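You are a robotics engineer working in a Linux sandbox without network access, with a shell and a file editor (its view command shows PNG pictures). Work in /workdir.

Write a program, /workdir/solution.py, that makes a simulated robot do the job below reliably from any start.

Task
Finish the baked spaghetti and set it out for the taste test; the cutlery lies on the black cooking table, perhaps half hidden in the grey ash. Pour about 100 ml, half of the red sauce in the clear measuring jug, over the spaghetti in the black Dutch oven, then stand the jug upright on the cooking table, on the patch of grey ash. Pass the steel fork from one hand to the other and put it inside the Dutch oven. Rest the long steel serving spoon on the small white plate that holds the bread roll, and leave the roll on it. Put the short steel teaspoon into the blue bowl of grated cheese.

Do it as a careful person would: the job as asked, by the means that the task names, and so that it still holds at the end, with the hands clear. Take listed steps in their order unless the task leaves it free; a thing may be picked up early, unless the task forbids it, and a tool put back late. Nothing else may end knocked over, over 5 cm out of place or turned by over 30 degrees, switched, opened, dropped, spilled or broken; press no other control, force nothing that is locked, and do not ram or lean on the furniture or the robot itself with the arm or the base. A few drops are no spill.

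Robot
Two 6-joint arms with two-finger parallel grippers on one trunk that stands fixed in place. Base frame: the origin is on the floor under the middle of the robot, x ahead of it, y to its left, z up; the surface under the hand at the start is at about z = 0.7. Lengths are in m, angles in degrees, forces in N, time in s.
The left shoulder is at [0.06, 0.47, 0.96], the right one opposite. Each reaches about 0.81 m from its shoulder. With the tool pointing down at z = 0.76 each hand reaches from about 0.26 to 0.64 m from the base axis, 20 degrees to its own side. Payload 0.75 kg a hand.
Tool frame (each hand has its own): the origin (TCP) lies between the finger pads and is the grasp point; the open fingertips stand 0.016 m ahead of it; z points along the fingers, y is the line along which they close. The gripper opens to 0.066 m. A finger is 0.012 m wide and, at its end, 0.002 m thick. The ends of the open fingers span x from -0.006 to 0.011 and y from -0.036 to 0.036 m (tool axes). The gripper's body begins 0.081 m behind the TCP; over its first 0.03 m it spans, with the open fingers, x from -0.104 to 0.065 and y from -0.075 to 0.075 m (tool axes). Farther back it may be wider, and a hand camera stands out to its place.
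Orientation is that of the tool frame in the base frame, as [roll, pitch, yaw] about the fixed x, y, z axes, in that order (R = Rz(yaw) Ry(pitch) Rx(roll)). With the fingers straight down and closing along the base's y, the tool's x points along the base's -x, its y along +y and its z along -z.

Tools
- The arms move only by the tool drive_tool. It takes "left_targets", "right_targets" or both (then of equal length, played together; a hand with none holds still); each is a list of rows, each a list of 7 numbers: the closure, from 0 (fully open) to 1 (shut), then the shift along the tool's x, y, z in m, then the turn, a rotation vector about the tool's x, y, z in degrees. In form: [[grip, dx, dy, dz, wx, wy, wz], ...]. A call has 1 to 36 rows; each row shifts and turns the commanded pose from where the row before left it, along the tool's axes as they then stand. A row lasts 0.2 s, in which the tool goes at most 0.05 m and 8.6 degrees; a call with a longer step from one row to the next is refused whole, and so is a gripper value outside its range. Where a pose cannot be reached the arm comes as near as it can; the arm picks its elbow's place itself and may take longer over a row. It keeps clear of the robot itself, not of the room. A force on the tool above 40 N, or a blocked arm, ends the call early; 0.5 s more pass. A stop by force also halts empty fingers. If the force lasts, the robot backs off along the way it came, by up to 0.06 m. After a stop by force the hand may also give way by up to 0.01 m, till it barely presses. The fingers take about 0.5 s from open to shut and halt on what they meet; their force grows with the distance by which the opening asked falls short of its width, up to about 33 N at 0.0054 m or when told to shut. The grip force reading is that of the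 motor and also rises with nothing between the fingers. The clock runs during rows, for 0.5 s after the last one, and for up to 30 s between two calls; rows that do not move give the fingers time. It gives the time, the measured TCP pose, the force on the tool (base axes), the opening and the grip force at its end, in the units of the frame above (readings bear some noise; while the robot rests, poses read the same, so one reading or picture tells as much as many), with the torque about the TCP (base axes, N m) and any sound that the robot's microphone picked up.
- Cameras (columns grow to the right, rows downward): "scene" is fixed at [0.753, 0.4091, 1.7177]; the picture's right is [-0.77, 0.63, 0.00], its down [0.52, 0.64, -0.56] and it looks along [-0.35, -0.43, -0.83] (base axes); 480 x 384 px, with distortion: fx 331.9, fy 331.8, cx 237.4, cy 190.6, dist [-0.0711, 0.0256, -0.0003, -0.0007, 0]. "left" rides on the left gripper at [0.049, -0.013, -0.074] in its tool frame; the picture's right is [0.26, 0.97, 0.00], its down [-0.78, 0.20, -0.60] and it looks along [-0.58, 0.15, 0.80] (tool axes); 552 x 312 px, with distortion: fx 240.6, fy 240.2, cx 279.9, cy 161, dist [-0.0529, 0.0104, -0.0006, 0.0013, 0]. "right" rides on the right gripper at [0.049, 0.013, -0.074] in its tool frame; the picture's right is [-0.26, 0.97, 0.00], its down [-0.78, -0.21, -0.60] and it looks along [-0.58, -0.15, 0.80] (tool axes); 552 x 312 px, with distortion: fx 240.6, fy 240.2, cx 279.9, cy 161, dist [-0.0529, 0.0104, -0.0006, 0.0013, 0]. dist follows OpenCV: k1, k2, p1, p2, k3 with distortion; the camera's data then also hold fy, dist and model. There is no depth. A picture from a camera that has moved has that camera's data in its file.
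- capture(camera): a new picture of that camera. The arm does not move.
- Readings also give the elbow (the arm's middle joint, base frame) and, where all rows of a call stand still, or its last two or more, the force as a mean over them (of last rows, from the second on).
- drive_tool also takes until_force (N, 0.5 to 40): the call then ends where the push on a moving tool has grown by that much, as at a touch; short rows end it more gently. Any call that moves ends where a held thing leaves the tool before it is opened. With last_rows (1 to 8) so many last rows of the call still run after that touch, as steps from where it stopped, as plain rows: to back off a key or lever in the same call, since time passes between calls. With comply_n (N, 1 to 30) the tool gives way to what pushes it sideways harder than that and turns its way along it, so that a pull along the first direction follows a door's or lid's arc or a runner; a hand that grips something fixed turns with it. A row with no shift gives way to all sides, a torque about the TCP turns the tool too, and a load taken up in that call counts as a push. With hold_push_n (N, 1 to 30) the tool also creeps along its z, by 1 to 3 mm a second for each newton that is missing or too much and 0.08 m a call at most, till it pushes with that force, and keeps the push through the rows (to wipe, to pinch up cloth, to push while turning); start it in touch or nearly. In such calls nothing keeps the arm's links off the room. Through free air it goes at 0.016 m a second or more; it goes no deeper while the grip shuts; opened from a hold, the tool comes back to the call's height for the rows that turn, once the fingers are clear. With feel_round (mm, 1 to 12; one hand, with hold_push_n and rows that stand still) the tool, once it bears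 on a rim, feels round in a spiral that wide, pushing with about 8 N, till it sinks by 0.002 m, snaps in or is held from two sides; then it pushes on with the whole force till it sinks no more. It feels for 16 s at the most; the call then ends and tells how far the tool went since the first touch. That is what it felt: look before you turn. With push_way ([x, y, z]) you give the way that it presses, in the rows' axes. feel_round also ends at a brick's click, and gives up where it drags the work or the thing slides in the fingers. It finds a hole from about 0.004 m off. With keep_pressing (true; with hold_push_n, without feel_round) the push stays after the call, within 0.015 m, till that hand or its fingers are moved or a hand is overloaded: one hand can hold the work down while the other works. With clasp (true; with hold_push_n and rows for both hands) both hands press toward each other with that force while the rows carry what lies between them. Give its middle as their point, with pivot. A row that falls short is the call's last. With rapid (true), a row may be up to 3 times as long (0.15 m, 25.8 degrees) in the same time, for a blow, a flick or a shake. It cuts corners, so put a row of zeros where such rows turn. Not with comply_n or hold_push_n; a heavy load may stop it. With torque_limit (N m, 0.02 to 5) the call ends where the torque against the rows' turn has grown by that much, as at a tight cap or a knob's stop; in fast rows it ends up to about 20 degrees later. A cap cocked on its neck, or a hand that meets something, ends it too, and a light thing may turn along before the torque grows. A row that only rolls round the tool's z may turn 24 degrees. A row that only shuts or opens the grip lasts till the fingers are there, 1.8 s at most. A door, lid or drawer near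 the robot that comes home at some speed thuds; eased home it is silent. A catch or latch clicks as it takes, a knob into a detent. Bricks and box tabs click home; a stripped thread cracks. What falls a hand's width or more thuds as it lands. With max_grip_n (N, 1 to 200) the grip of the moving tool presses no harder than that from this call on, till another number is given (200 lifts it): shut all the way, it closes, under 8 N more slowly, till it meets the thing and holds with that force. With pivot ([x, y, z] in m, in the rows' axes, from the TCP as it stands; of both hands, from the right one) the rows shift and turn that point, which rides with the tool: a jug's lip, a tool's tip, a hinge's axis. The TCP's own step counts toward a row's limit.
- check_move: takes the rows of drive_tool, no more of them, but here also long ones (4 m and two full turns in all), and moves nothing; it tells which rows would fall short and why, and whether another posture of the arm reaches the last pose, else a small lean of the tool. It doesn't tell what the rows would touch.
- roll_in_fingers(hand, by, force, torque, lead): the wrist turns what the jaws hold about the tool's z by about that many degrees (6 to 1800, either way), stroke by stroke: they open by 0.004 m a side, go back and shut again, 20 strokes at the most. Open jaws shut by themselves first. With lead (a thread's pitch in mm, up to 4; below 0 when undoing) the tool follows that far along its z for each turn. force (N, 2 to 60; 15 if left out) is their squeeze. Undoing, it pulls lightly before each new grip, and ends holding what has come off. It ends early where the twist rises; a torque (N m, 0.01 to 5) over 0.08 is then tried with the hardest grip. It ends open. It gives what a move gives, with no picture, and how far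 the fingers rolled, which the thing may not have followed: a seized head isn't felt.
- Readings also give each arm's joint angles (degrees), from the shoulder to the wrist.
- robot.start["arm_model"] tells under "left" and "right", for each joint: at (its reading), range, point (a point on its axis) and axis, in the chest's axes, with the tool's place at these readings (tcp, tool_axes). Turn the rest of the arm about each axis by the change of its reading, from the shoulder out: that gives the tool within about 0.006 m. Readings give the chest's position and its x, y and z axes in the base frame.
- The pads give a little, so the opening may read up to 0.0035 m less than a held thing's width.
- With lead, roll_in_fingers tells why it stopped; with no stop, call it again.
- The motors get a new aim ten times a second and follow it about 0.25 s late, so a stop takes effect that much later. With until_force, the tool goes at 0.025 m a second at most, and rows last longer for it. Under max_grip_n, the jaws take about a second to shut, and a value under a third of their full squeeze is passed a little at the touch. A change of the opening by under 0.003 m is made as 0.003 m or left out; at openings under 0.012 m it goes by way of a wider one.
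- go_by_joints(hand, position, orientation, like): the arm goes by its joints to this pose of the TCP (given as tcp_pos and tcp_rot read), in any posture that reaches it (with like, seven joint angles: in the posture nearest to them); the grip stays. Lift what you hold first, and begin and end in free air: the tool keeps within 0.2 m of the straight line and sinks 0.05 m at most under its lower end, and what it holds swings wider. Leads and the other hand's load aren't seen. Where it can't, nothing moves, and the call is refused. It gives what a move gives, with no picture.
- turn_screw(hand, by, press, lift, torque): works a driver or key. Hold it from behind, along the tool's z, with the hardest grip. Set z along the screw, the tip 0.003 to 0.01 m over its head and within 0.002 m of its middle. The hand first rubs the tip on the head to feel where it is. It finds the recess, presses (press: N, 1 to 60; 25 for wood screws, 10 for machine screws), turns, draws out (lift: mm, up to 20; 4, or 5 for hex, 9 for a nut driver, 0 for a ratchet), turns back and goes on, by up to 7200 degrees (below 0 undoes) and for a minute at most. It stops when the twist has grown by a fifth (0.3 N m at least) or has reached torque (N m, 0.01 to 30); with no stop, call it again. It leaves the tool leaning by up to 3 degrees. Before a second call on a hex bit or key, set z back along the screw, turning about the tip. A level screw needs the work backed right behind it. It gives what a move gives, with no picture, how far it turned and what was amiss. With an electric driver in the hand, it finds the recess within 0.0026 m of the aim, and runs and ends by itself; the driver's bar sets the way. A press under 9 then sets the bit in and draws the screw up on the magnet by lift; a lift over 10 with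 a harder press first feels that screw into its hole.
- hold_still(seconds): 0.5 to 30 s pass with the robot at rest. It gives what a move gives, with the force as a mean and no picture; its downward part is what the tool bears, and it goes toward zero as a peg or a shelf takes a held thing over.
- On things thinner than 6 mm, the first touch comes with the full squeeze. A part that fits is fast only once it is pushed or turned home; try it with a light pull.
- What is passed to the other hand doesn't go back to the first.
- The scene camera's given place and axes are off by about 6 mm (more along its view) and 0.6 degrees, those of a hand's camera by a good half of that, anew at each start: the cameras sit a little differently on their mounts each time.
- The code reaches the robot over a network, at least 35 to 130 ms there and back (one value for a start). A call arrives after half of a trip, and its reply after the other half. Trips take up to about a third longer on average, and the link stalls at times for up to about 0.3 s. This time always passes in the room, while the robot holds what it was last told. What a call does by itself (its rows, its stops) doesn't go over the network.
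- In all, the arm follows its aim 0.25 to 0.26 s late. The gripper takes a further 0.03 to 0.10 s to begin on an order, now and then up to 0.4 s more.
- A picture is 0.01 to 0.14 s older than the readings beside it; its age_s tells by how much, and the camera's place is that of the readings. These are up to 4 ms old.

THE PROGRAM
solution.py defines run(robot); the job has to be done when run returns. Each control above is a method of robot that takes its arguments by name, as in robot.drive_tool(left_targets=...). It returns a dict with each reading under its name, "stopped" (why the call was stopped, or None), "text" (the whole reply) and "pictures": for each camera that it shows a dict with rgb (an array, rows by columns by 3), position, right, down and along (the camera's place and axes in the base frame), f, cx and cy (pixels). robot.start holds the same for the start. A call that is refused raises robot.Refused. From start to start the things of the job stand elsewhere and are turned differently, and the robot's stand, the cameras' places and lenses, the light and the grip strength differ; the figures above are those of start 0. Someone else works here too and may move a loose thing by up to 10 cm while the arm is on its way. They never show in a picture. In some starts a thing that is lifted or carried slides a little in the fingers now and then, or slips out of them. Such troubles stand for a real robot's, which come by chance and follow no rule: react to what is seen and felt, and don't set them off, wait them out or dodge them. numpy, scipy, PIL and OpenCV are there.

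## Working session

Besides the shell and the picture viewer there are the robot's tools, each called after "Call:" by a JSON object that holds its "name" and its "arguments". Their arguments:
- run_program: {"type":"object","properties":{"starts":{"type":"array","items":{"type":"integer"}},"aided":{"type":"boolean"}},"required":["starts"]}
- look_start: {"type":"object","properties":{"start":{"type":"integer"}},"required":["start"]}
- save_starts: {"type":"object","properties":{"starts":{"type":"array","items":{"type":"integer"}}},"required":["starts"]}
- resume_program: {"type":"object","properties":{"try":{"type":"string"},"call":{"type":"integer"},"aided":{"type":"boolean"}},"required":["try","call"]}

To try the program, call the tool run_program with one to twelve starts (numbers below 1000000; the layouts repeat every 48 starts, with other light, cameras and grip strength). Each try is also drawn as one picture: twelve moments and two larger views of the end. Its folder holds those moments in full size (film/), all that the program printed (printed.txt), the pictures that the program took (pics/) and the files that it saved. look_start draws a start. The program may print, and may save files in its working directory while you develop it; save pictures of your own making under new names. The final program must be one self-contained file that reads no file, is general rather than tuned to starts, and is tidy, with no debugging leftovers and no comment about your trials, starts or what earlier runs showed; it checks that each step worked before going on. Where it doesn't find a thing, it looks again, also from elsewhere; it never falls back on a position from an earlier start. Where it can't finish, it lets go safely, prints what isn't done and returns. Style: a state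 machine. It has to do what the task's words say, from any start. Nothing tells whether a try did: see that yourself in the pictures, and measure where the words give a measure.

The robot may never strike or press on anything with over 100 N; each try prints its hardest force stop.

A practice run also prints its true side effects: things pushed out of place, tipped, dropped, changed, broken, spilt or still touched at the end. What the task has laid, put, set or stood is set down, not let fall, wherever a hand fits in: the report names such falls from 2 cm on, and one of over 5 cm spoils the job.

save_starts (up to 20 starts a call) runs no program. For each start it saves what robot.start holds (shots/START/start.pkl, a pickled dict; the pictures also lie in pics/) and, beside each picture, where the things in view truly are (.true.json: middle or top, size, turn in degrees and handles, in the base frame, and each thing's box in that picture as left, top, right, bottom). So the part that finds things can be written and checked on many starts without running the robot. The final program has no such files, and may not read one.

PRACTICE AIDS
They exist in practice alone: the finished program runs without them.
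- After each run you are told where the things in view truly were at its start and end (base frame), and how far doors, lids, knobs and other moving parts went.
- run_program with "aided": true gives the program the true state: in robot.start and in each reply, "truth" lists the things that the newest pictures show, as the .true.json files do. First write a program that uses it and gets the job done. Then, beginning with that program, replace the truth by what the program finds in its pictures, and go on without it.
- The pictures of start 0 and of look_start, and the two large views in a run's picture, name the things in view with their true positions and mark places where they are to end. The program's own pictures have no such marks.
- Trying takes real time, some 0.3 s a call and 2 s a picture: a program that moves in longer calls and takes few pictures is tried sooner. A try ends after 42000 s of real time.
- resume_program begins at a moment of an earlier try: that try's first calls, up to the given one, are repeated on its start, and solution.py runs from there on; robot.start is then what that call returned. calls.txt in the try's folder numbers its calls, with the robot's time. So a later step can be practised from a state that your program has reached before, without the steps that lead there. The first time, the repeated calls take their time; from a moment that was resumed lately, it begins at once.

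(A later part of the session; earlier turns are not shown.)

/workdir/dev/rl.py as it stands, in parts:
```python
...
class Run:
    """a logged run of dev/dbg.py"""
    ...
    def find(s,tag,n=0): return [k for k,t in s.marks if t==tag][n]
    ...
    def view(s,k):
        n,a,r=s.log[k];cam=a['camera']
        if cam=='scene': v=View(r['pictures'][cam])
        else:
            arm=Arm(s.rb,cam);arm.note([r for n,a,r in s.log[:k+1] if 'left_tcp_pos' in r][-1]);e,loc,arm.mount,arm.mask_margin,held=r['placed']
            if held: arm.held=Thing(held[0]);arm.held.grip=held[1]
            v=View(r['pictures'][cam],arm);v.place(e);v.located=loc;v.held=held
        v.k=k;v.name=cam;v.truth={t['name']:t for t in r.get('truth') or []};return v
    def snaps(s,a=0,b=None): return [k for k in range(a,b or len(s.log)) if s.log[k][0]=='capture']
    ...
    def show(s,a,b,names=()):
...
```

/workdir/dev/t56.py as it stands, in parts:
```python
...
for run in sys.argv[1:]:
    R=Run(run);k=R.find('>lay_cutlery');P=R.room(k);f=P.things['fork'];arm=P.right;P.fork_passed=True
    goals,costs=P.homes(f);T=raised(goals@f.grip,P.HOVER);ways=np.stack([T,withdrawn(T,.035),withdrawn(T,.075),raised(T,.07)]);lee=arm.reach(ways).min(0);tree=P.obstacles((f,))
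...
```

Call:
{"name": "run_program", "arguments": {"starts": [116,117,118,123,124,126,127,128,130,133,134,135], "aided": true}}

```text
start 116: the program ran to its end; ended at 368 s after 166 calls; force stops 0; side effects: none; picture: runs/028_start116/film.png
truly, at the start (base frame, m): measuring jug middle [0.315, 0.02, 0.772], turned 180.0 degrees; dutch oven middle [0.428, -0.26, 0.777], turned 4.0 degrees; cooking table coal spot top [0.45, 0.23, 0.7], turned -90.0 degrees; fork middle [0.338, 0.426, 0.711], turned -9.0 degrees; serving spoon middle [0.41, 0.16, 0.711], turned 0.0 degrees; bread plate middle [0.53, 0.05, 0.71], turned -90.0 degrees; teaspoon middle [0.39, 0.278, 0.707], turned 73.0 degrees; parmesan bowl middle [0.585, 0.314, 0.728], turned -138.0 degrees; wire bail middle [0.424, -0.165, 0.835], turned to -0.0 degrees (shut 0.0, open 90.0); baked spaghetti serving middle [0.367, -0.167, 0.769]; cheesy meatball middle [0.476, -0.143, 0.79]; baked spaghetti serving middle [0.418, -0.151, 0.768]; baked spaghetti serving middle [0.331, -0.206, 0.767]; cheesy meatball middle [0.293, -0.262, 0.799]; baked spaghetti serving middle [0.403, -0.223, 0.77]; baked spaghetti serving middle [0.481, -0.163, 0.763]
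truly, at the end (base frame, m): measuring jug middle [0.457, 0.277, 0.772], turned 89.0 degrees; dutch oven middle [0.428, -0.26, 0.777], turned 4.0 degrees; cooking table coal spot top [0.45, 0.23, 0.7], turned -90.0 degrees; fork middle [0.414, -0.257, 0.796], turned 178.0 degrees; serving spoon middle [0.488, 0.077, 0.726], turned 30.0 degrees; bread plate middle [0.53, 0.05, 0.71], turned -90.0 degrees; teaspoon middle [0.561, 0.338, 0.75], turned -46.0 degrees; parmesan bowl middle [0.585, 0.314, 0.728], turned -138.0 degrees; cheesy meatball middle [0.32, -0.324, 0.801]; cheesy meatball middle [0.336, -0.355, 0.792]; plain meatball middle [0.296, -0.294, 0.791]; cheesy meatball middle [0.293, -0.262, 0.799]; baked spaghetti serving middle [0.37, -0.353, 0.765]; cheesy meatball middle [0.449, -0.387, 0.786]; baked spaghetti serving middle [0.326, -0.313, 0.768]; baked spaghetti serving middle [0.439, -0.367, 0.768]
truly, parts that move: wire bail turns from 0 (shut) to 90 (open) degrees: -0 at the start, -0 to -0 on the way, -0 at the end
The job is done.
su maro maro taju po stju stju ch tafo pafo lacu ch lacu ch lacu ch fi left 99 keep 98 real 688

start 117: the program ran to its end; ended at 487 s after 191 calls; force stops 0; side effects: none; picture: runs/028_start117/film.png
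truly, at the start (base frame, m): measuring jug middle [0.315, 0.02, 0.772], turned 180.0 degrees; dutch oven middle [0.444, -0.271, 0.777], turned 5.0 degrees; cooking table coal spot top [0.45, 0.23, 0.7], turned -90.0 degrees; fork middle [0.367, 0.4, 0.711], turned 152.0 degrees; serving spoon middle [0.41, 0.16, 0.711], turned 0.0 degrees; bread plate middle [0.53, 0.05, 0.71], turned -90.0 degrees; teaspoon middle [0.407, 0.284, 0.707], turned -157.0 degrees; parmesan bowl middle [0.558, 0.333, 0.728], turned -18.0 degrees; wire bail middle [0.437, -0.176, 0.835], turned to -0.0 degrees (shut 0.0, open 90.0); baked spaghetti serving middle [0.38, -0.18, 0.769]; baked spaghetti serving middle [0.431, -0.162, 0.768]; baked spaghetti serving middle [0.345, -0.22, 0.767]; cheesy meatball middle [0.489, -0.152, 0.79]; cheesy meatball middle [0.309, -0.277, 0.799]; baked spaghetti serving middle [0.418, -0.235, 0.77]; baked spaghetti serving middle [0.332, -0.276, 0.769]
truly, at the end (base frame, m): measuring jug middle [0.471, 0.241, 0.772], turned -31.0 degrees; dutch oven middle [0.444, -0.271, 0.777], turned 5.0 degrees; cooking table coal spot top [0.45, 0.23, 0.7], turned -90.0 degrees; fork middle [0.441, -0.273, 0.794], turned 178.0 degrees; serving spoon middle [0.487, 0.076, 0.725], turned 30.0 degrees; bread plate middle [0.53, 0.05, 0.71], turned -90.0 degrees; teaspoon middle [0.576, 0.306, 0.75], turned 118.0 degrees; parmesan bowl middle [0.558, 0.333, 0.728], turned -18.0 degrees; cheesy meatball middle [0.338, -0.338, 0.801]; cheesy meatball middle [0.355, -0.368, 0.792]; plain meatball middle [0.313, -0.309, 0.791]; cheesy meatball middle [0.309, -0.277, 0.799]; baked spaghetti serving middle [0.389, -0.365, 0.765]; baked spaghetti serving middle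 [0.343, -0.327, 0.768]; cheesy meatball middle [0.469, -0.397, 0.786]; baked spaghetti serving middle [0.332, -0.276, 0.769]
truly, parts that move: wire bail turns from 0 (shut) to 90 (open) degrees: -0 at the start, -0 to -0 on the way, -0 at the end
MAKE_ROOM: the teaspoon is not where it was
The job is done.
su maro re se maro maro maro taju po stju stju ch tafo pafo lacu ch lacu ch lacu ch fi left 112 keep 110 real 902

start 118: the program ran to its end; ended at 303 s after 147 calls; force stops 0; side effects: none; picture: runs/028_start118/film.png
truly, at the start (base frame, m): measuring jug middle [0.328, 0.005, 0.772], turned -165.0 degrees; dutch oven middle [0.465, -0.347, 0.777], turned 37.0 degrees; cooking table coal spot top [0.45, 0.18, 0.7], turned -90.0 degrees; fork middle [0.378, 0.354, 0.711], turned 150.0 degrees; serving spoon middle [0.4, 0.142, 0.711], turned -175.0 degrees; bread plate middle [0.53, 0.0, 0.71], turned -90.0 degrees; teaspoon middle [0.344, 0.217, 0.707], turned -3.0 degrees; parmesan bowl middle [0.561, 0.362, 0.728], turned 82.0 degrees; wire bail middle [0.409, -0.27, 0.835], turned to -0.0 degrees (shut 0.0, open 90.0); cheesy meatball middle [0.441, -0.222, 0.79]; baked spaghetti serving middle [0.396, -0.262, 0.768]; baked spaghetti serving middle [0.456, -0.237, 0.763]; baked spaghetti serving middle [0.362, -0.303, 0.769]; baked spaghetti serving middle [0.424, -0.33, 0.77]; baked spaghetti serving middle [0.487, -0.305, 0.767]; baked spaghetti serving middle [0.354, -0.356, 0.767]
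truly, at the end (base frame, m): measuring jug middle [0.48, 0.24, 0.772], turned 139.0 degrees; dutch oven middle [0.465, -0.347, 0.777], turned 37.0 degrees; cooking table coal spot top [0.45, 0.18, 0.7], turned -90.0 degrees; fork middle [0.468, -0.345, 0.797], turned -180.0 degrees; serving spoon middle [0.498, -0.036, 0.725], turned 104.0 degrees; bread plate middle [0.53, 0.0, 0.71], turned -90.0 degrees; teaspoon middle [0.582, 0.335, 0.75], turned 120.0 degrees; parmesan bowl middle [0.561, 0.362, 0.728], turned 82.0 degrees; cheesy meatball middle [0.353, -0.423, 0.799]; plain meatball middle [0.374, -0.448, 0.791]; cheesy meatball middle [0.411, -0.46, 0.801]; cheesy meatball middle [0.441, -0.476, 0.792]; baked spaghetti serving middle [0.373, -0.411, 0.769]; wire bail middle [0.409, -0.27, 0.835], turned to -0.0 degrees (shut 0.0, open 90.0); baked spaghetti serving middle [0.409, -0.447, 0.768]; baked spaghetti serving middle [0.354, -0.356, 0.767]
truly, parts that move: wire bail turns from 0 (shut) to 90 (open) degrees: -0 at the start, -0 to -0 on the way, -0 at the end
The job is done.
su maro taju po stju stju ch tafo pafo lacu ch lacu ch lacu ch fi left 108 keep 107 real 566

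start 123: the program ran to its end; ended at 390 s after 185 calls; force stops 0; side effects: none; picture: runs/028_start123/film.png
truly, at the start (base frame, m): measuring jug middle [0.337, 0.06, 0.772], turned -179.0 degrees; dutch oven middle [0.415, -0.272, 0.777], turned -162.0 degrees; cooking table coal spot top [0.45, 0.23, 0.7], turned -90.0 degrees; fork middle [0.376, 0.411, 0.711], turned 149.0 degrees; serving spoon middle [0.424, 0.23, 0.711], turned -174.0 degrees; bread plate middle [0.53, 0.05, 0.71], turned -90.0 degrees; teaspoon middle [0.33, 0.315, 0.707], turned 0.0 degrees; parmesan bowl middle [0.578, 0.402, 0.728], turned 138.0 degrees; cheesy meatball middle [0.363, -0.154, 0.786]; baked spaghetti serving middle [0.378, -0.171, 0.768]; cheesy meatball middle [0.302, -0.24, 0.787]; cheesy meatball middle [0.481, -0.158, 0.792]; baked spaghetti serving middle [0.448, -0.168, 0.765]; baked spaghetti serving middle [0.314, -0.241, 0.766]; cheesy meatball middle [0.504, -0.184, 0.801]; baked spaghetti serving middle [0.382, -0.242, 0.77]
truly, at the end (base frame, m): measuring jug middle [0.514, 0.213, 0.772], turned 61.0 degrees; dutch oven middle [0.415, -0.272, 0.777], turned -162.0 degrees; cooking table coal spot top [0.45, 0.23, 0.7], turned -90.0 degrees; fork middle [0.43, -0.275, 0.797], turned -176.0 degrees; serving spoon middle [0.498, -0.003, 0.721], turned 99.0 degrees; bread plate middle [0.53, 0.05, 0.71], turned -90.0 degrees; teaspoon middle [0.595, 0.377, 0.749], turned 118.0 degrees; parmesan bowl middle [0.578, 0.402, 0.728], turned 138.0 degrees; wire bail middle [0.442, -0.363, 0.835], turned to -0.0 degrees (shut 0.0, open 90.0); cheesy meatball middle [0.397, -0.398, 0.79]; plain meatball middle [0.297,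 -0.307, 0.787]; baked spaghetti serving middle [0.387, -0.379, 0.763]; baked spaghetti serving middle [0.323, -0.329, 0.765]; baked spaghetti serving middle [0.38, -0.305, 0.767]; cheesy meatball middle [0.302, -0.24, 0.787]; baked spaghetti serving middle [0.451, -0.375, 0.768]
truly, parts that move: wire bail turns from 0 (shut) to 90 (open) degrees: -0 at the start, -0 to -0 on the way, -0 at the end
The job is done.
su maro maro taju po stju stju ch tafo pafo lacu ch lacu ch lacu ch fi left 111 keep 109 real 704

start 124: the program ran to its end; ended at 454 s after 198 calls; force stops 1, the hardest at 40 N; side effects: none; picture: runs/028_start124/film.png
truly, at the start (base frame, m): measuring jug middle [0.365, -0.08, 0.772], turned 180.0 degrees; dutch oven middle [0.472, -0.449, 0.777], turned -17.0 degrees; cooking table coal spot top [0.5, 0.13, 0.7], turned -90.0 degrees; fork middle [0.335, 0.266, 0.711], turned -101.0 degrees; serving spoon middle [0.566, 0.09, 0.711], turned -175.0 degrees; bread plate middle [0.58, -0.05, 0.71], turned -90.0 degrees; teaspoon middle [0.458, 0.203, 0.707], turned -154.0 degrees; parmesan bowl middle [0.644, 0.304, 0.728], turned -53.0 degrees; cheesy meatball middle [0.345, -0.403, 0.799]; wire bail middle [0.502, -0.359, 0.835], turned to -0.0 degrees (shut 0.0, open 90.0); baked spaghetti serving middle [0.4, -0.364, 0.767]; baked spaghetti serving middle [0.448, -0.34, 0.769]; plain meatball middle [0.337, -0.434, 0.791]; baked spaghetti serving middle [0.367, -0.411, 0.769]; baked spaghetti serving middle [0.501, -0.343, 0.768]
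truly, at the end (base frame, m): measuring jug middle [0.467, 0.166, 0.772], turned 179.0 degrees; dutch oven middle [0.472, -0.449, 0.777], turned -17.0 degrees; cooking table coal spot top [0.5, 0.13, 0.7], turned -90.0 degrees; fork middle [0.463, -0.449, 0.798], turned 175.0 degrees; serving spoon middle [0.552, -0.009, 0.726], turned -121.0 degrees; bread plate middle [0.58, -0.05, 0.71], turned -90.0 degrees; teaspoon middle [0.612, 0.331, 0.75], turned -46.0 degrees; parmesan bowl middle [0.638, 0.306, 0.728], turned -54.0 degrees; cheesy meatball middle [0.348, -0.47, 0.801]; cheesy meatball middle [0.345, -0.403, 0.799]; plain meatball middle [0.337, -0.434, 0.791]; cheesy meatball middle [0.352, -0.504, 0.792]; baked spaghetti serving middle [0.358, -0.462, 0.768]; baked spaghetti serving middle [0.367, -0.411, 0.769]; baked spaghetti serving middle [0.385, -0.515, 0.765]; wire bail middle [0.502, -0.359, 0.835], turned to -0.0 degrees (shut 0.0, open 90.0)
truly, parts that move: wire bail turns from 0 (shut) to 90 (open) degrees: -0 at the start, -0 to -0 on the way, -0 at the end
STAND_JUG: the left arm was stopped in row 4 (left hand): the force on the tool passed its limit at 40 N (the readings are from after the stop); the commanded pose is now the measured one
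The job is done.
su maro maro maro taju po stju stju re se maro stju ch tafo pafo lacu ch lacu ch lacu ch fi left 110 keep 109 real 882

start 126: the program ran to its end; ended at 374 s after 159 calls; force stops 0; side effects: none; picture: runs/028_start126/film.png
truly, at the start (base frame, m): measuring jug middle [0.316, -0.002, 0.772], turned 0.0 degrees; dutch oven middle [0.452, -0.308, 0.777], turned -12.0 degrees; cooking table coal spot top [0.45, 0.18, 0.7], turned -90.0 degrees; fork middle [0.335, 0.379, 0.711], turned -175.0 degrees; serving spoon middle [0.41, 0.11, 0.711], turned 0.0 degrees; bread plate middle [0.53, 0.0, 0.71], turned -90.0 degrees; teaspoon middle [0.4, 0.231, 0.707], turned 57.0 degrees; parmesan bowl middle [0.531, 0.331, 0.728], turned 8.0 degrees; wire bail middle [0.474, -0.215, 0.835], turned to -0.0 degrees (shut 0.0, open 90.0); cheesy meatball middle [0.322, -0.273, 0.799]; baked spaghetti serving middle [0.373, -0.23, 0.767]; baked spaghetti serving middle [0.418, -0.201, 0.769]; plain meatball middle [0.316, -0.305, 0.791]; baked spaghetti serving middle [0.344, -0.28, 0.769]; baked spaghetti serving middle [0.472, -0.2, 0.768]; cheesy meatball middle [0.331, -0.34, 0.801]
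truly, at the end (base frame, m): measuring jug middle [0.477, 0.215, 0.772], turned 2.0 degrees; dutch oven middle [0.452, -0.308, 0.777], turned -12.0 degrees; cooking table coal spot top [0.45, 0.18, 0.7], turned -90.0 degrees; fork middle [0.435, -0.311, 0.8], turned -180.0 degrees; serving spoon middle [0.482, -0.026, 0.724], turned -32.0 degrees; bread plate middle [0.53, 0.0, 0.71], turned -91.0 degrees; teaspoon middle [0.524, 0.363, 0.75], turned -71.0 degrees; parmesan bowl middle [0.531, 0.331, 0.728], turned 8.0 degrees; cheesy meatball middle [0.331, -0.34, 0.801]; cheesy meatball middle [0.338, -0.374, 0.792]; plain meatball middle [0.316, -0.305, 0.791]; cheesy meatball middle [0.438, -0.436, 0.786]; baked spaghetti serving middle [0.371, -0.382, 0.765]; cheesy meatball middle [0.322, -0.273, 0.799]; baked spaghetti serving middle [0.339, -0.331, 0.768]; baked spaghetti serving middle [0.433, -0.414, 0.768]
truly, parts that move: wire bail turns from 0 (shut) to 90 (open) degrees: -0 at the start, -0 to -0 on the way, -0 at the end
The job is done.
su maro maro taju po stju stju ch tafo pafo lacu ch lacu ch lacu ch fi left 109 keep 107 real 685

start 127: the program ran to its end; ended at 448 s after 199 calls; force stops 0; side effects: none; picture: runs/028_start127/film.png
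truly, at the start (base frame, m): measuring jug middle [0.39, -0.008, 0.772], turned 8.0 degrees; dutch oven middle [0.505, -0.353, 0.777], turned -128.0 degrees; cooking table coal spot top [0.5, 0.18, 0.7], turned -90.0 degrees; fork middle [0.426, 0.35, 0.711], turned 171.0 degrees; serving spoon middle [0.46, 0.11, 0.711], turned 0.0 degrees; bread plate middle [0.58, 0.0, 0.71], turned -90.0 degrees; teaspoon middle [0.373, 0.237, 0.707], turned 130.0 degrees; parmesan bowl middle [0.646, 0.269, 0.728], turned 66.0 degrees; cheesy meatball middle [0.396, -0.284, 0.786]; cheesy meatball middle [0.496, -0.222, 0.792]; cheesy meatball middle [0.529, -0.23, 0.801]; baked spaghetti serving middle [0.418, -0.29, 0.768]; baked spaghetti serving middle [0.475, -0.248, 0.765]; baked spaghetti serving middle [0.534, -0.242, 0.768]; plain meatball middle [0.568, -0.232, 0.791]; cheesy meatball middle [0.393, -0.389, 0.787]
truly, at the end (base frame, m): measuring jug middle [0.523, 0.192, 0.772], turned -38.0 degrees; dutch oven middle [0.505, -0.353, 0.777], turned -128.0 degrees; cooking table coal spot top [0.5, 0.18, 0.7], turned -90.0 degrees; fork middle [0.52, -0.364, 0.797], turned 157.0 degrees; serving spoon middle [0.533, -0.009, 0.726], turned -61.0 degrees; bread plate middle [0.58, 0.0, 0.71], turned -90.0 degrees; teaspoon middle [0.622, 0.292, 0.75], turned -45.0 degrees; parmesan bowl middle [0.645, 0.269, 0.728], turned 66.0 degrees; cheesy meatball middle [0.393, -0.389, 0.787]; plain meatball middle [0.426, -0.448, 0.787]; baked spaghetti serving middle [0.403, -0.383, 0.766]; cheesy meatball middle [0.396, -0.284, 0.786]; baked spaghetti serving middle [0.46, -0.451, 0.765]; baked spaghetti serving middle [0.462, -0.347, 0.769]; wire bail middle [0.578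, -0.414, 0.835], turned to -0.0 degrees (shut 0.0, open 90.0); baked spaghetti serving middle [0.418, -0.29, 0.768]
truly, parts that move: wire bail turns from 0 (shut) to 90 (open) degrees: -0 at the start, -0 to -0 on the way, -0 at the end
TAKE_FORK: the fork is not where it was
The job is done.
su maro maro taju taju po stju stju ch tafo re se tafo pafo lacu ch lacu ch lacu ch fi left 109 keep 107 real 747

start 128: the program ran to its end; ended at 422 s after 185 calls; force stops 0; side effects: none; picture: runs/028_start128/film.png
truly, at the start (base frame, m): measuring jug middle [0.367, -0.041, 0.772], turned -91.0 degrees; dutch oven middle [0.401, -0.379, 0.777], turned -78.0 degrees; cooking table coal spot top [0.45, 0.18, 0.7], turned -90.0 degrees; fork middle [0.442, 0.374, 0.711], turned -2.0 degrees; serving spoon middle [0.41, 0.11, 0.711], turned 0.0 degrees; bread plate middle [0.53, 0.0, 0.71], turned -90.0 degrees; teaspoon middle [0.388, 0.237, 0.707], turned -143.0 degrees; parmesan bowl middle [0.567, 0.271, 0.728], turned 33.0 degrees; cheesy meatball middle [0.379, -0.246, 0.799]; plain meatball middle [0.348, -0.254, 0.791]; cheesy meatball middle [0.322, -0.282, 0.801]; cheesy meatball middle [0.294, -0.302, 0.792]; baked spaghetti serving middle [0.334, -0.286, 0.768]; baked spaghetti serving middle [0.382, -0.269, 0.769]; baked spaghetti serving middle [0.44, -0.275, 0.767]; baked spaghetti serving middle [0.301, -0.336, 0.765]
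truly, at the end (base frame, m): measuring jug middle [0.473, 0.204, 0.772], turned -31.0 degrees; dutch oven middle [0.401, -0.379, 0.777], turned -78.0 degrees; cooking table coal spot top [0.45, 0.18, 0.7], turned -90.0 degrees; fork middle [0.402, -0.377, 0.795], turned 178.0 degrees; serving spoon middle [0.483, -0.023, 0.725], turned -34.0 degrees; bread plate middle [0.53, 0.0, 0.71], turned -90.0 degrees; teaspoon middle [0.572, 0.247, 0.748], turned 100.0 degrees; parmesan bowl middle [0.567, 0.271, 0.728], turned 33.0 degrees; cheesy meatball middle [0.279, -0.419, 0.786]; cheesy meatball middle [0.358, -0.488, 0.787]; baked spaghetti serving middle [0.297, -0.406, 0.768]; baked spaghetti serving middle [0.36, -0.477, 0.766]; plain meatball middle [0.424, -0.5, 0.787]; baked spaghetti serving middle [0.368, -0.409, 0.77]; cheesy meatball middle [0.294, -0.302, 0.792]; cheesy meatball middle [0.322, -0.282, 0.801]
truly, parts that move: wire bail turns from 0 (shut) to 90 (open) degrees: -0 at the start, -0 to -0 on the way, -0 at the end
MAKE_ROOM: the teaspoon is not where it was
The job is done.
su maro re se maro maro taju po stju stju ch tafo pafo lacu ch lacu ch lacu ch fi left 109 keep 107 real 807

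start 130: the program ran to its end; ended at 471 s after 183 calls; force stops 2, the hardest at 40 N; side effects: measuring jug tipped; spilled 193 ml or g; measuring jug was dropped, not set down; something was spilt; picture: runs/028_start130/film.png
truly, at the start (base frame, m): measuring jug middle [0.315, 0.02, 0.772], turned 180.0 degrees; dutch oven middle [0.427, -0.293, 0.777], turned 17.0 degrees; cooking table coal spot top [0.45, 0.23, 0.7], turned -90.0 degrees; fork middle [0.365, 0.416, 0.711], turned 9.0 degrees; serving spoon middle [0.41, 0.16, 0.711], turned 0.0 degrees; bread plate middle [0.53, 0.05, 0.71], turned -90.0 degrees; teaspoon middle [0.406, 0.269, 0.707], turned 34.0 degrees; parmesan bowl middle [0.568, 0.387, 0.728], turned -146.0 degrees; wire bail middle [0.402, -0.201, 0.835], turned to -0.0 degrees (shut 0.0, open 90.0); cheesy meatball middle [0.448, -0.168, 0.79]; baked spaghetti serving middle [0.346, -0.216, 0.769]; baked spaghetti serving middle [0.393, -0.189, 0.768]; baked spaghetti serving middle [0.32, -0.262, 0.767]; cheesy meatball middle [0.296, -0.325, 0.799]; baked spaghetti serving middle [0.457, -0.187, 0.763]; baked spaghetti serving middle [0.395, -0.262, 0.77]
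truly, at the end (base frame, m): measuring jug middle [0.279, 0.036, 0.748], turned -77.0 degrees; dutch oven middle [0.427, -0.293, 0.777], turned 17.0 degrees; cooking table coal spot top [0.45, 0.23, 0.7], turned -90.0 degrees; fork middle [0.365, 0.416, 0.711], turned 9.0 degrees; serving spoon middle [0.41, 0.163, 0.711], turned 1.0 degrees; bread plate middle [0.53, 0.05, 0.71], turned -90.0 degrees; teaspoon middle [0.406, 0.269, 0.707], turned 34.0 degrees; parmesan bowl middle [0.568, 0.387, 0.728], turned -146.0 degrees; cheesy meatball middle [0.336, -0.38, 0.801]; cheesy meatball middle [0.359, -0.406, 0.792]; plain meatball middle [0.306, -0.356, 0.791]; cheesy meatball middle [0.296, -0.325, 0.799]; baked spaghetti serving middle [0.339, -0.367, 0.768]; baked spaghetti serving middle [0.392, -0.396, 0.765]; baked spaghetti serving middle [0.318, -0.32, 0.769]; cheesy meatball middle [0.476, -0.412, 0.786]
truly, parts that move: wire bail turns from 0 (shut) to 90 (open) degrees: -0 at the start, -0 to -0 on the way, -0 at the end
POUR: the right arm was stopped in row 14 (right hand): the force on the tool passed its limit at 40 N (the readings are from after the stop); the commanded pose is now the measured one
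STAND_JUG: the jug has slipped out of the left hand
SEEK: the jug was not found
SURVEY: the right arm was stopped in row 14 (right hand): the force on the tool passed its limit at 40 N (the readings are from after the stop); the commanded pose is now the measured one
SURVEY: the jug was not found
SURVEY: the jug was not found
Not done: passing the fork, placing the jug, placing the fork, placing the serving spoon, placing the teaspoon
su maro taju po re po stju stju re se re su re su re su re fi left 96 keep 94 real 1131

start 133: the program ran to its end; ended at 354 s after 167 calls; force stops 0; side effects: none; picture: runs/028_start133/film.png
truly, at the start (base frame, m): measuring jug middle [0.315, -0.03, 0.772], turned 180.0 degrees; dutch oven middle [0.46, -0.275, 0.777], turned -178.0 degrees; cooking table coal spot top [0.45, 0.18, 0.7], turned -90.0 degrees; fork middle [0.35, 0.34, 0.711], turned -13.0 degrees; serving spoon middle [0.41, 0.11, 0.711], turned 0.0 degrees; bread plate middle [0.53, 0.0, 0.71], turned -90.0 degrees; teaspoon middle [0.309, 0.208, 0.707], turned -22.0 degrees; parmesan bowl middle [0.574, 0.273, 0.728], turned -40.0 degrees; cheesy meatball middle [0.361, -0.212, 0.787]; cheesy meatball middle [0.444, -0.147, 0.786]; plain meatball middle [0.341, -0.279, 0.788]; baked spaghetti serving middle [0.372, -0.216, 0.766]; baked spaghetti serving middle [0.453, -0.168, 0.768]; baked spaghetti serving middle [0.437, -0.237, 0.77]; baked spaghetti serving middle [0.355, -0.303, 0.765]; baked spaghetti serving middle [0.417, -0.296, 0.767]
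truly, at the end (base frame, m): measuring jug middle [0.462, 0.205, 0.772], turned 149.0 degrees; dutch oven middle [0.46, -0.275, 0.777], turned -178.0 degrees; cooking table coal spot top [0.45, 0.18, 0.7], turned -90.0 degrees; fork middle [0.467, -0.277, 0.795], turned 178.0 degrees; serving spoon middle [0.485, -0.026, 0.725], turned -32.0 degrees; bread plate middle [0.529, 0.0, 0.71], turned -91.0 degrees; teaspoon middle [0.56, 0.299, 0.749], turned -61.0 degrees; parmesan bowl middle [0.574, 0.273, 0.728], turned -40.0 degrees; wire bail middle [0.46, -0.37, 0.835], turned to -0.0 degrees (shut 0.0, open 90.0); cheesy meatball middle [0.407, -0.39, 0.79]; plain meatball middle [0.341, -0.279, 0.788]; baked spaghetti serving middle [0.403, -0.369, 0.763]; baked spaghetti serving middle [0.355, -0.303, 0.765]; baked spaghetti serving middle [0.466, -0.384, 0.768]; baked spaghetti serving middle [0.417, -0.296, 0.767]; cheesy meatball middle [0.361, -0.212, 0.787]
truly, parts that move: wire bail turns from 0 (shut) to 90 (open) degrees: -0 at the start, -0 to -0 on the way, -0 at the end
The job is done.
su maro taju po stju stju ch tafo pafo lacu ch lacu ch lacu lacu ch fi left 108 keep 106 real 654

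start 134: the program ran to its end; ended at 368 s after 172 calls; force stops 0; side effects: none; picture: runs/028_start134/film.png
truly, at the start (base frame, m): measuring jug middle [0.315, -0.03, 0.772], turned 180.0 degrees; dutch oven middle [0.448, -0.279, 0.777], turned -90.0 degrees; cooking table coal spot top [0.45, 0.18, 0.7], turned -90.0 degrees; fork middle [0.381, 0.358, 0.711], turned 158.0 degrees; serving spoon middle [0.41, 0.11, 0.711], turned 0.0 degrees; bread plate middle [0.53, 0.0, 0.71], turned -90.0 degrees; teaspoon middle [0.407, 0.212, 0.707], turned 145.0 degrees; parmesan bowl middle [0.574, 0.238, 0.728], turned 179.0 degrees; cheesy meatball middle [0.392, -0.168, 0.802]; cheesy meatball middle [0.36, -0.182, 0.793]; plain meatball middle [0.423, -0.145, 0.791]; cheesy meatball middle [0.456, -0.145, 0.8]; baked spaghetti serving middle [0.403, -0.174, 0.768]; baked spaghetti serving middle [0.36, -0.216, 0.765]; cheesy meatball middle [0.32, -0.292, 0.787]; baked spaghetti serving middle [0.454, -0.167, 0.769]
truly, at the end (base frame, m): measuring jug middle [0.47, 0.197, 0.772], turned -32.0 degrees; dutch oven middle [0.448, -0.279, 0.777], turned -90.0 degrees; cooking table coal spot top [0.45, 0.18, 0.7], turned -90.0 degrees; fork middle [0.439, -0.29, 0.799], turned -180.0 degrees; serving spoon middle [0.481, -0.023, 0.725], turned -35.0 degrees; bread plate middle [0.529, 0.0, 0.71], turned -92.0 degrees; teaspoon middle [0.559, 0.266, 0.75], turned -60.0 degrees; parmesan bowl middle [0.574, 0.238, 0.728], turned 179.0 degrees; cheesy meatball middle [0.383, -0.376, 0.787]; cheesy meatball middle [0.32, -0.292, 0.786]; plain meatball middle [0.449, -0.398, 0.788]; baked spaghetti serving middle [0.387, -0.366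, 0.766]; baked spaghetti serving middle [0.341, -0.283, 0.768]; baked spaghetti serving middle [0.41, -0.301, 0.77]; baked spaghetti serving middle [0.474, -0.385, 0.765]; baked spaghetti serving middle [0.469, -0.323, 0.767]
truly, parts that move: wire bail turns from 0 (shut) to 90 (open) degrees: -0 at the start, -0 to -0 on the way, -0 at the end
The job is done.
su maro maro taju po stju stju ch tafo pafo lacu ch lacu ch lacu ch fi left 100 keep 98 real 721

start 135: the program ran to its end; ended at 457 s after 220 calls; force stops 0; side effects: teaspoon was let fall 2 cm into its place; picture: runs/028_start135/film.png
truly, at the start (base frame, m): measuring jug middle [0.365, -0.03, 0.772], turned 180.0 degrees; dutch oven middle [0.524, -0.327, 0.777], turned 88.0 degrees; cooking table coal spot top [0.5, 0.18, 0.7], turned -90.0 degrees; fork middle [0.392, 0.322, 0.711], turned -5.0 degrees; serving spoon middle [0.46, 0.11, 0.711], turned 0.0 degrees; bread plate middle [0.58, 0.0, 0.71], turned -90.0 degrees; teaspoon middle [0.363, 0.235, 0.707], turned -14.0 degrees; parmesan bowl middle [0.601, 0.212, 0.728], turned 99.0 degrees; cheesy meatball middle [0.412, -0.266, 0.79]; wire bail middle [0.429, -0.321, 0.835], turned to -0.0 degrees (shut 0.0, open 90.0); baked spaghetti serving middle [0.433, -0.264, 0.763]; plain meatball middle [0.532, -0.204, 0.787]; baked spaghetti serving middle [0.503, -0.221, 0.765]; baked spaghetti serving middle [0.414, -0.326, 0.768]; baked spaghetti serving middle [0.505, -0.283, 0.767]
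truly, at the end (base frame, m): measuring jug middle [0.467, 0.184, 0.772], turned 179.0 degrees; dutch oven middle [0.524, -0.327, 0.777], turned 88.0 degrees; cooking table coal spot top [0.5, 0.18, 0.7], turned -90.0 degrees; fork middle [0.523, -0.331, 0.797], turned -178.0 degrees; serving spoon middle [0.554, -0.042, 0.726], turned 121.0 degrees; bread plate middle [0.58, 0.0, 0.71], turned -90.0 degrees; teaspoon middle [0.604, 0.176, 0.75], turned 89.0 degrees; parmesan bowl middle [0.601, 0.212, 0.728], turned 99.0 degrees; wire bail middle [0.429, -0.321, 0.835], turned to -0.0 degrees (shut 0.0, open 90.0); baked spaghetti serving middle [0.424, -0.378, 0.769]; cheesy meatball middle [0.511, -0.461, 0.799]; baked spaghetti serving middle [0.46, -0.418, 0.767]; baked spaghetti serving middle [0.414, -0.326, 0.768]; cheesy meatball middle [0.412, -0.266, 0.79]; plain meatball middle [0.544, -0.462, 0.791]; baked spaghetti serving middle [0.485, -0.347, 0.769]
truly, parts that move: wire bail turns from 0 (shut) to 90 (open) degrees: -0 at the start, -0 to -0 on the way, -0 at the end
MAKE_ROOM: the serving spoon has slipped out of the left hand
The job is done.
su maro re se maro maro maro taju po stju stju ch tafo pafo lacu ch lacu lacu ch lacu ch fi left 107 keep 106 real 846
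```

```bash
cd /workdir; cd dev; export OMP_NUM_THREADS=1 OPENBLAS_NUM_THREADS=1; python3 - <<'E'
from rl import *
R=Run('028_start130');k=R.find('>pour');e=R.find('>seek');R.show(k,e+3,('measuring jug',))
E
```

```text
56 >pour
57 driv r 27 [ 287  -11 1002] [-16 -29 -15] 0.0475 stopped in row 14 (right hand): the force on the tool passed its limit at 40 N (the readings are from after the stop); the commanded pose is now the measured one 
58 go_b r 0 [287 -10 999] [3 8 4] 0.0475  
59 >recover
60 <recover
61 >pour
62 driv r 16 [ 398 -154  992] [3 3 4] 0.0475  
63 >follow_oven
64 cap s 0 measuri[ 406 -211  953]t2y100.0
65 <follow_oven
66 driv r 22 [ 404 -156 1035] [20 11  1] 0.0475  
67 hold r 0 [ 404 -156 1035] [19 11  1] 0.0475  
68 cap r 1 measuri[ 403 -185  964]t34y99.0
69 driv r 14 [ 410 -182 1056] [18  8 -3] 0.0473  
70 hold r 0 [ 410 -182 1056] [16  7 -5] 0.0473  
71 cap r 0 measuri[ 403 -184  972]t54y106.0
72 driv r 18 [ 395 -159  995] [-15 -15 -10] 0.0471  
73 <pour
74 >stand_jug
75 >put
76 driv r 22 [249  10 889] [2 5 3] 0.0471  
77 cap r 1 measuri[305  15 839]t6y-175.0
78 driv r 7 [252  10 830] [2 4 2] 0.0471  
79 driv r 8 [255  13 822] [-1  2 11] 0.0471  
80 >let_go
81 driv r 1 [254  11 814] [2 4 4] 0.064  
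82 driv r 8 [257   8 887] [ -2  -2 -10] 0.064  
83 <let_go
84 <put
85 <stand_jug
86 >stand_jug
87 >take
88 driv r 18 [ 272 -466 1128] [11  1  8] 0.064  
89 driv l 14 [290  70 898] [-6 14  1] 0.0361  
90 cap l 1 measuri[310  18 772]t0y-175.0
91 >confirm
92 <confirm
93 driv l 4 [284  70 894] [ 4 -5  3] 0.0361  
94 cap l 1 measuri[310  18 772]t0y-175.0
95 >confirm
96 <confirm
97 driv l 6 [286  67 849] [ 2 -3  6] 0.0361  
98 cap l 1 measuri[310  18 772]t0y-175.0
99 >confirm
100 <confirm
101 driv l 5 [290  67 820] [ 0 -2  5] 0.0361  
102 cap l 1 measuri[310  18 772]t0y-175.0
103 >confirm
104 <confirm
105 >grasp
106 driv l 1 [289  66 820] [ 3 -6  9] 0.0026  
107 <grasp
108 driv l 6 [287  70 833] [  0   0 -14] 0.0026  
109 <take
110 >put
111 driv l 36 [ 296   70 1037] [ 5 -7  6] 0.0 stopped in row 11 (left hand): the held thing left the tool; the commanded pose is now the measured one 
112 go_b l 0 [ 296   70 1037] [-4  9 -5] 0.0  
113 >recover
114 driv l 8 [ 294   70 1113] [-11  20 -15] 0.0  
115 <recover
116 >seek
117 driv l 13 [ 275  472 1118] [10 -1  8] 0.0  
118 driv r 11 [ 331 -139 1002] [-14  -9  -1] 0.064  
```

View /workdir/runs/028_start130/film.png

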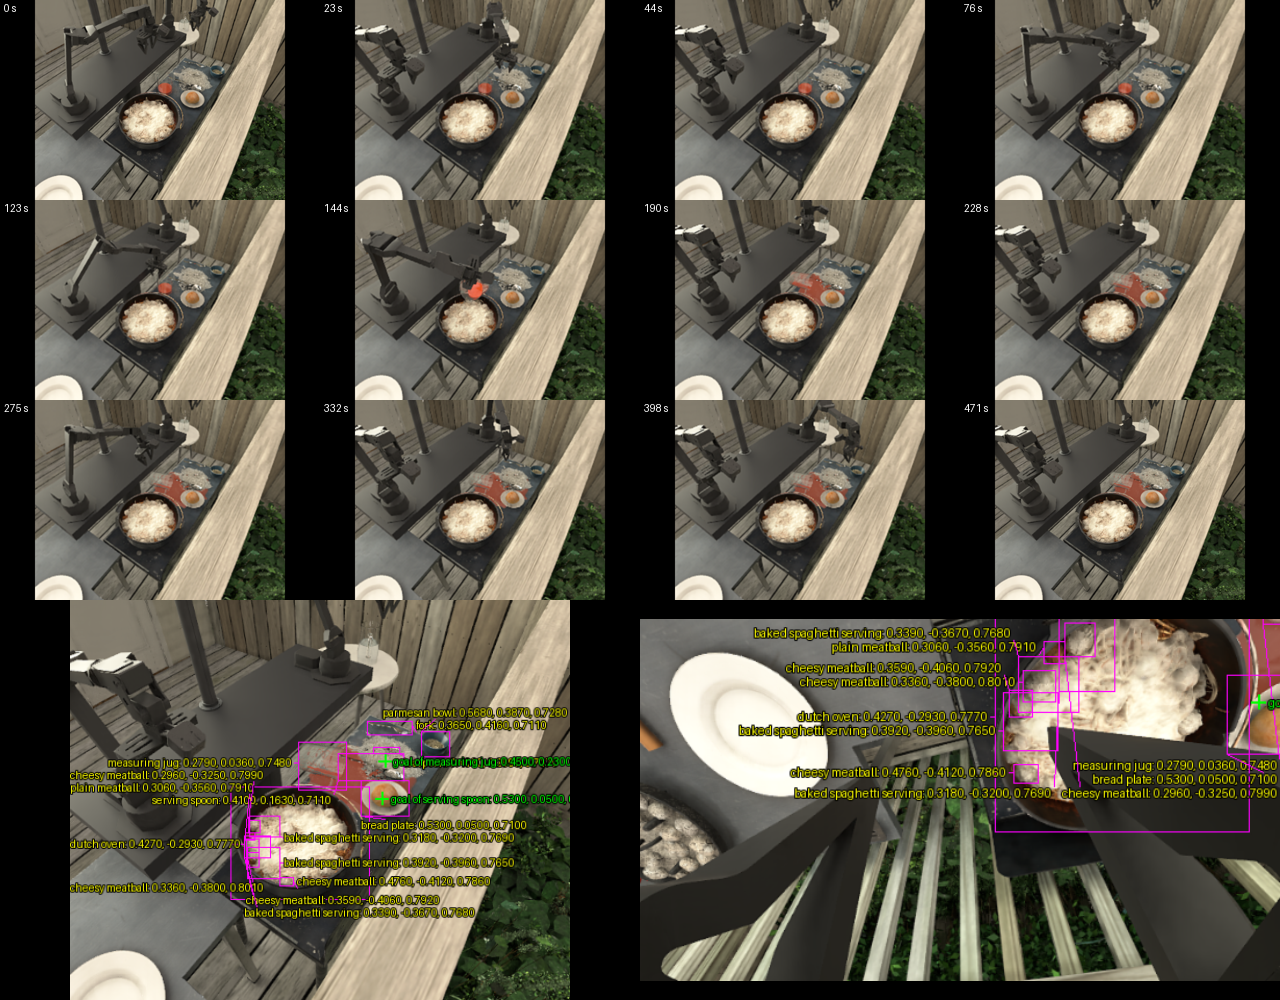

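```bash
cd /workdir/dev; export OMP_NUM_THREADS=1 OPENBLAS_NUM_THREADS=1; python3 - <<'E'
from rl import *
R=Run('028_start124');e=R.find('>recover');R.show(e-16,e+4,('measuring jug',))
print()
R=Run('028_start135');ks=[k for k,t in R.marks if t=='>put'];k=ks[-1];R.show(k-5,k+16,('teaspoon',))
print([ (k,t) for k,t in R.marks if t in('>recover','>lay_cutlery','>make_room')])
E
python3 t73.py $(cd ../runs; ls -d 028*) 2>&1 | tail -20; python3 t71.py $(cd ../runs; ls -d 028*) 2>&1 | tail -20
```

```text
156 driv l 3 [326 -41 850] [-2  4 -1] 0.0357  
157 cap l 1 measuri[361 -74 772]t0y-179.0
158 >confirm
159 <confirm
160 driv l 5 [328 -41 822] [ 2 -5  6] 0.0357  
161 cap l 1 measuri[361 -74 772]t0y-179.0
162 >confirm
163 <confirm
164 >grasp
165 driv l 1 [328 -41 821] [-2  4  6] 0.0025  
166 <grasp
167 driv l 6 [327 -38 834] [ -3   7 -10] 0.0025  
168 <take
169 >put
170 driv l 24 [318 -22 835] [-5 10 -2] 0.0025 stopped in row 4 (left hand): the force on the tool passed its limit at 40 N (the readings are from after the stop); the commanded pose is now the measured one 
171 go_b l 0 [318 -21 834] [-11  22  -3] 0.0025  
172 >recover
173 <recover
174 >seek
175 driv l 29 [ 280  473 1121] [-1 -1  4] 0.0025  

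385 >grasp
386 driv l 1 [327 120 718] [-6 10  5] 0.0048  
387 <grasp
388 driv l 6 [328 121 747] [  7  -9 -10] 0.0048  
389 <take
390 >put
391 driv l 23 [597 188 839] [-28  10   3] 0.0048  
392 cap l 0 teaspoo[597 181 833]t32y90.0
393 >confirm
394 <confirm
395 driv l 7 [597 187 780] [-10   4   5] 0.0048  
396 driv l 3 [598 187 778] [ 9 -2 -6] 0.0048  
397 driv l 3 [598 186 781] [-6  3 -8] 0.0048  
398 driv l 6 [602 184 777] [-24   9   8] 0.0048  
399 >let_go
400 driv l 1 [605 183 777] [14 -4  9] 0.0176  
401 driv l 8 [602 222 840] [26 -7 -6] 0.0176  
402 <let_go
403 <put
404 <lay_cutlery
405 >check
[(29, '>make_room'), (52, '>recover'), (63, '>make_room'), (103, '>make_room'), (133, '>make_room'), (271, '>lay_cutlery'), (294, '>lay_cutlery'), (329, '>lay_cutlery'), (369, '>lay_cutlery')]
('teaspoon', 'left') 20 calls [2 2 2 2 4] | first z [-3 -2  0  1  2] F [4 5 6 7 8] xy [0 1 1 2 2] | last z [-3 -1  0  3  9] F [ 4  5  7  9 13] xy [0 0 1 2 4]
     028_start134 301 [[14, 6, 1], [6, 13, 1]]
     028_start135 399 [[12, 5, 2], [10, -6, 2], [13, -8, 1], [9, 8, 3]]
('jug', 'right') 12 calls [2 2 2 2 2] | first z [-1 -1  0  0  0] F [2 2 3 3 3] xy [0 1 1 2 3] | last z [-2 -2 -1  2  8] F [ 4  4  6  8 11] xy [0 0 1 2 4]
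     028_start130 80 [[15, 2, 1], [8, 11, 4]]
('jug', 'left') 12 calls [2 2 2 2 3] | first z [-3 -1  0  0  1] F [2 2 3 3 4] xy [0 0 1 1 2] | last z [-3 -1  0  6 11] F [ 3  7  8 13 18] xy [0 0 1 2 4]
     028_start123 136 [[13, 3, 1], [11, 18, 4]]
     028_start134 149 [[15, 3, 1], [7, 12, 2]]
('fork', 'right') 11 calls [2 2 2 2 2] | first z [-1 -1  0  1  1] F [4 4 5 6 6] xy [0 0 1 1 1] | last z [-2 -1  0  1  1] F [5 5 6 6 6] xy [0 0 1 1 2]
('serving spoon', 'left') 15 calls [2 2 3 3 6] | first z [-4 -2  0  1  1] F [3 5 6 8 8] xy [ 1  1 14 16 17] | last z [-2 -1  1  3  6] F [-1  0  7  8  9] xy [0 1 1 5 5]
('serving spoon', 'right') 1 calls [5 5 5 5 5] | first z [-3 -3 -3 -3 -3] F [7 7 7 7 7] xy [18 18 18 18 18] | last z [1 1 1 1 1] F [8 8 8 8 8] xy [1 1 1 1 1]
8_118  172forr[  0  -1 -16]t2/4
8_123  53serl[ 0 -2 -1]t10/0 133jugl[ 0  1 11]t1/1 259serl[7 3 1]t19/3 261serl[12 -2 -1]t62/41 263serl[7 2 0]t27/3
8_126  57teal[0 1 1]t10/0
8_127  265forr[16 -4  4]t4/4
8_128  77teal[ 0 -1  1]t13/0 224forr[  1   1 -14]t4/4 314teal[ 8  1 -3]t23/5 316teal[ 4  5 -3]t37/30
8_135  94serl[-2 -4  0]t20/0 275forr[-9  0 -9]t7/4
('teaspoon', 'l') 26 median [ 0.3  0.1 -0.5  2. ] mad [1.2 1.  1.  2.7]
('jug', 'r') 12 median [-0.  -0.6 -2.   0.4] mad [0.7 1.1 1.2 0.6]
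('jug', 'l') 12 median [ 0.4  0.  -0.4 -0.3] mad [2.7 1.8 1.5 0.7]
('fork', 'l') 11 median [ 1.1 -0.8 -2.1 -0.5] mad [1.6 0.5 1.9 0.1]
('fork', 'r') 11 median [ 0.3 -1.5 -3.2  0.4] mad [4.3 2.5 5.7 1. ]
('serving spoon', 'l') 17 median [-0.1 -0.4 -0.5  2. ] mad [1.6 1.8 0.8 2. ]
('serving spoon', 'r') 1 median [ 1.  -1.5 -1.  -1.2] mad [0. 0. 0. 0.]
```

```bash
cd /workdir/dev; export OMP_NUM_THREADS=1 OPENBLAS_NUM_THREADS=1; python3 - <<'E'
from rl import *
R=Run('028_start123');ks=[k for k,t in R.marks if t=='>lay_cutlery'];R.show(ks[1],ks[2],('serving spoon',))
im=[R.view(k).rgb for k in R.snaps(ks[1],ks[2])][-6:]
im+= [np.zeros_like(im[0])]*(6-len(im))
cv2.imwrite('v.png',np.vstack([np.hstack(im[i:i+2]) for i in (0,2,4)])[...,::-1])
E
```

```text
224 >lay_cutlery
225 >take
226 driv r 10 [ 276 -475 1123] [ 3  2 -6] 0.0657  
227 driv l 26 [360 203 793] [ 2 -2  6] 0.0277  
228 cap l 1 serving[413 233 711]t14y-151.0
229 >confirm
230 <confirm
231 driv l 6 [366 190 793] [-8 13  3] 0.0277  
232 cap l 1 serving[413 233 711]t14y-151.0
233 >confirm
234 <confirm
235 driv l 4 [361 201 786] [  9 -13  -7] 0.0277  
236 driv l 3 [364 199 794] [  9 -13  -6] 0.0277  
237 cap l 1 serving[413 233 711]t14y-151.0
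238 >confirm
239 <confirm
240 cap l 1 serving[413 233 711]t14y-151.0
241 >confirm
242 <confirm
243 driv l 6 [372 207 751] [ 2 -4  5] 0.0277  
244 cap l 1 serving[413 233 711]t14y-151.0
245 >confirm
246 <confirm
247 driv l 5 [380 210 722] [-8  8  7] 0.0277  
248 cap l 1 serving[413 233 711]t14y-151.0
249 >confirm
250 <confirm
251 >grasp
252 driv l 1 [381 210 722] [-9  8  6] 0.0064  
253 <grasp
254 driv l 6 [380 211 751] [  9  -8 -12] 0.0064  
255 <take
256 >put
257 driv l 36 [ 360  205 1016] [-9 11 -6] 0.0064  
258 driv l 29 [474  30 811] [ 4 -4  5] 0.0064  
259 cap l 1 serving[495   3 797]t19y120.0
260 driv l 22 [551  45 850] [ 4 -3  4] 0.0063  
261 cap l 0 serving[548  11 834]t62y67.0
262 driv l 23 [474  29 817] [ 4 -3  4] 0.006  
263 cap l 1 serving[497   2 804]t27y121.0
264 >confirm
265 <confirm
266 driv l 8 [474  29 751] [-14  14   3] 0.0059  
267 driv l 3 [475  29 751] [ 18 -17  -7] 0.0015  
268 driv l 3 [474  30 752] [ 18 -20  -9] 0.0015  
269 driv l 3 [472  32 752] [-2  2 -8] 0.0015  
270 driv l 9 [488  36 746] [-19  17   4] 0.0015  
271 driv l 4 [490  35 746] [-10   9   6] 0.0014  
272 >let_go
273 driv l 1 [490  35 745] [-8  9  5] 0.0185  
274 driv l 8 [480  51 818] [ 17 -17  -6] 0.0184  
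275 <let_go
276 <put
277 <lay_cutlery
278 >check
279 >verify
280 cap l 1 serving[498  -3 721]t3y99.0
281 <verify
282 <check
```

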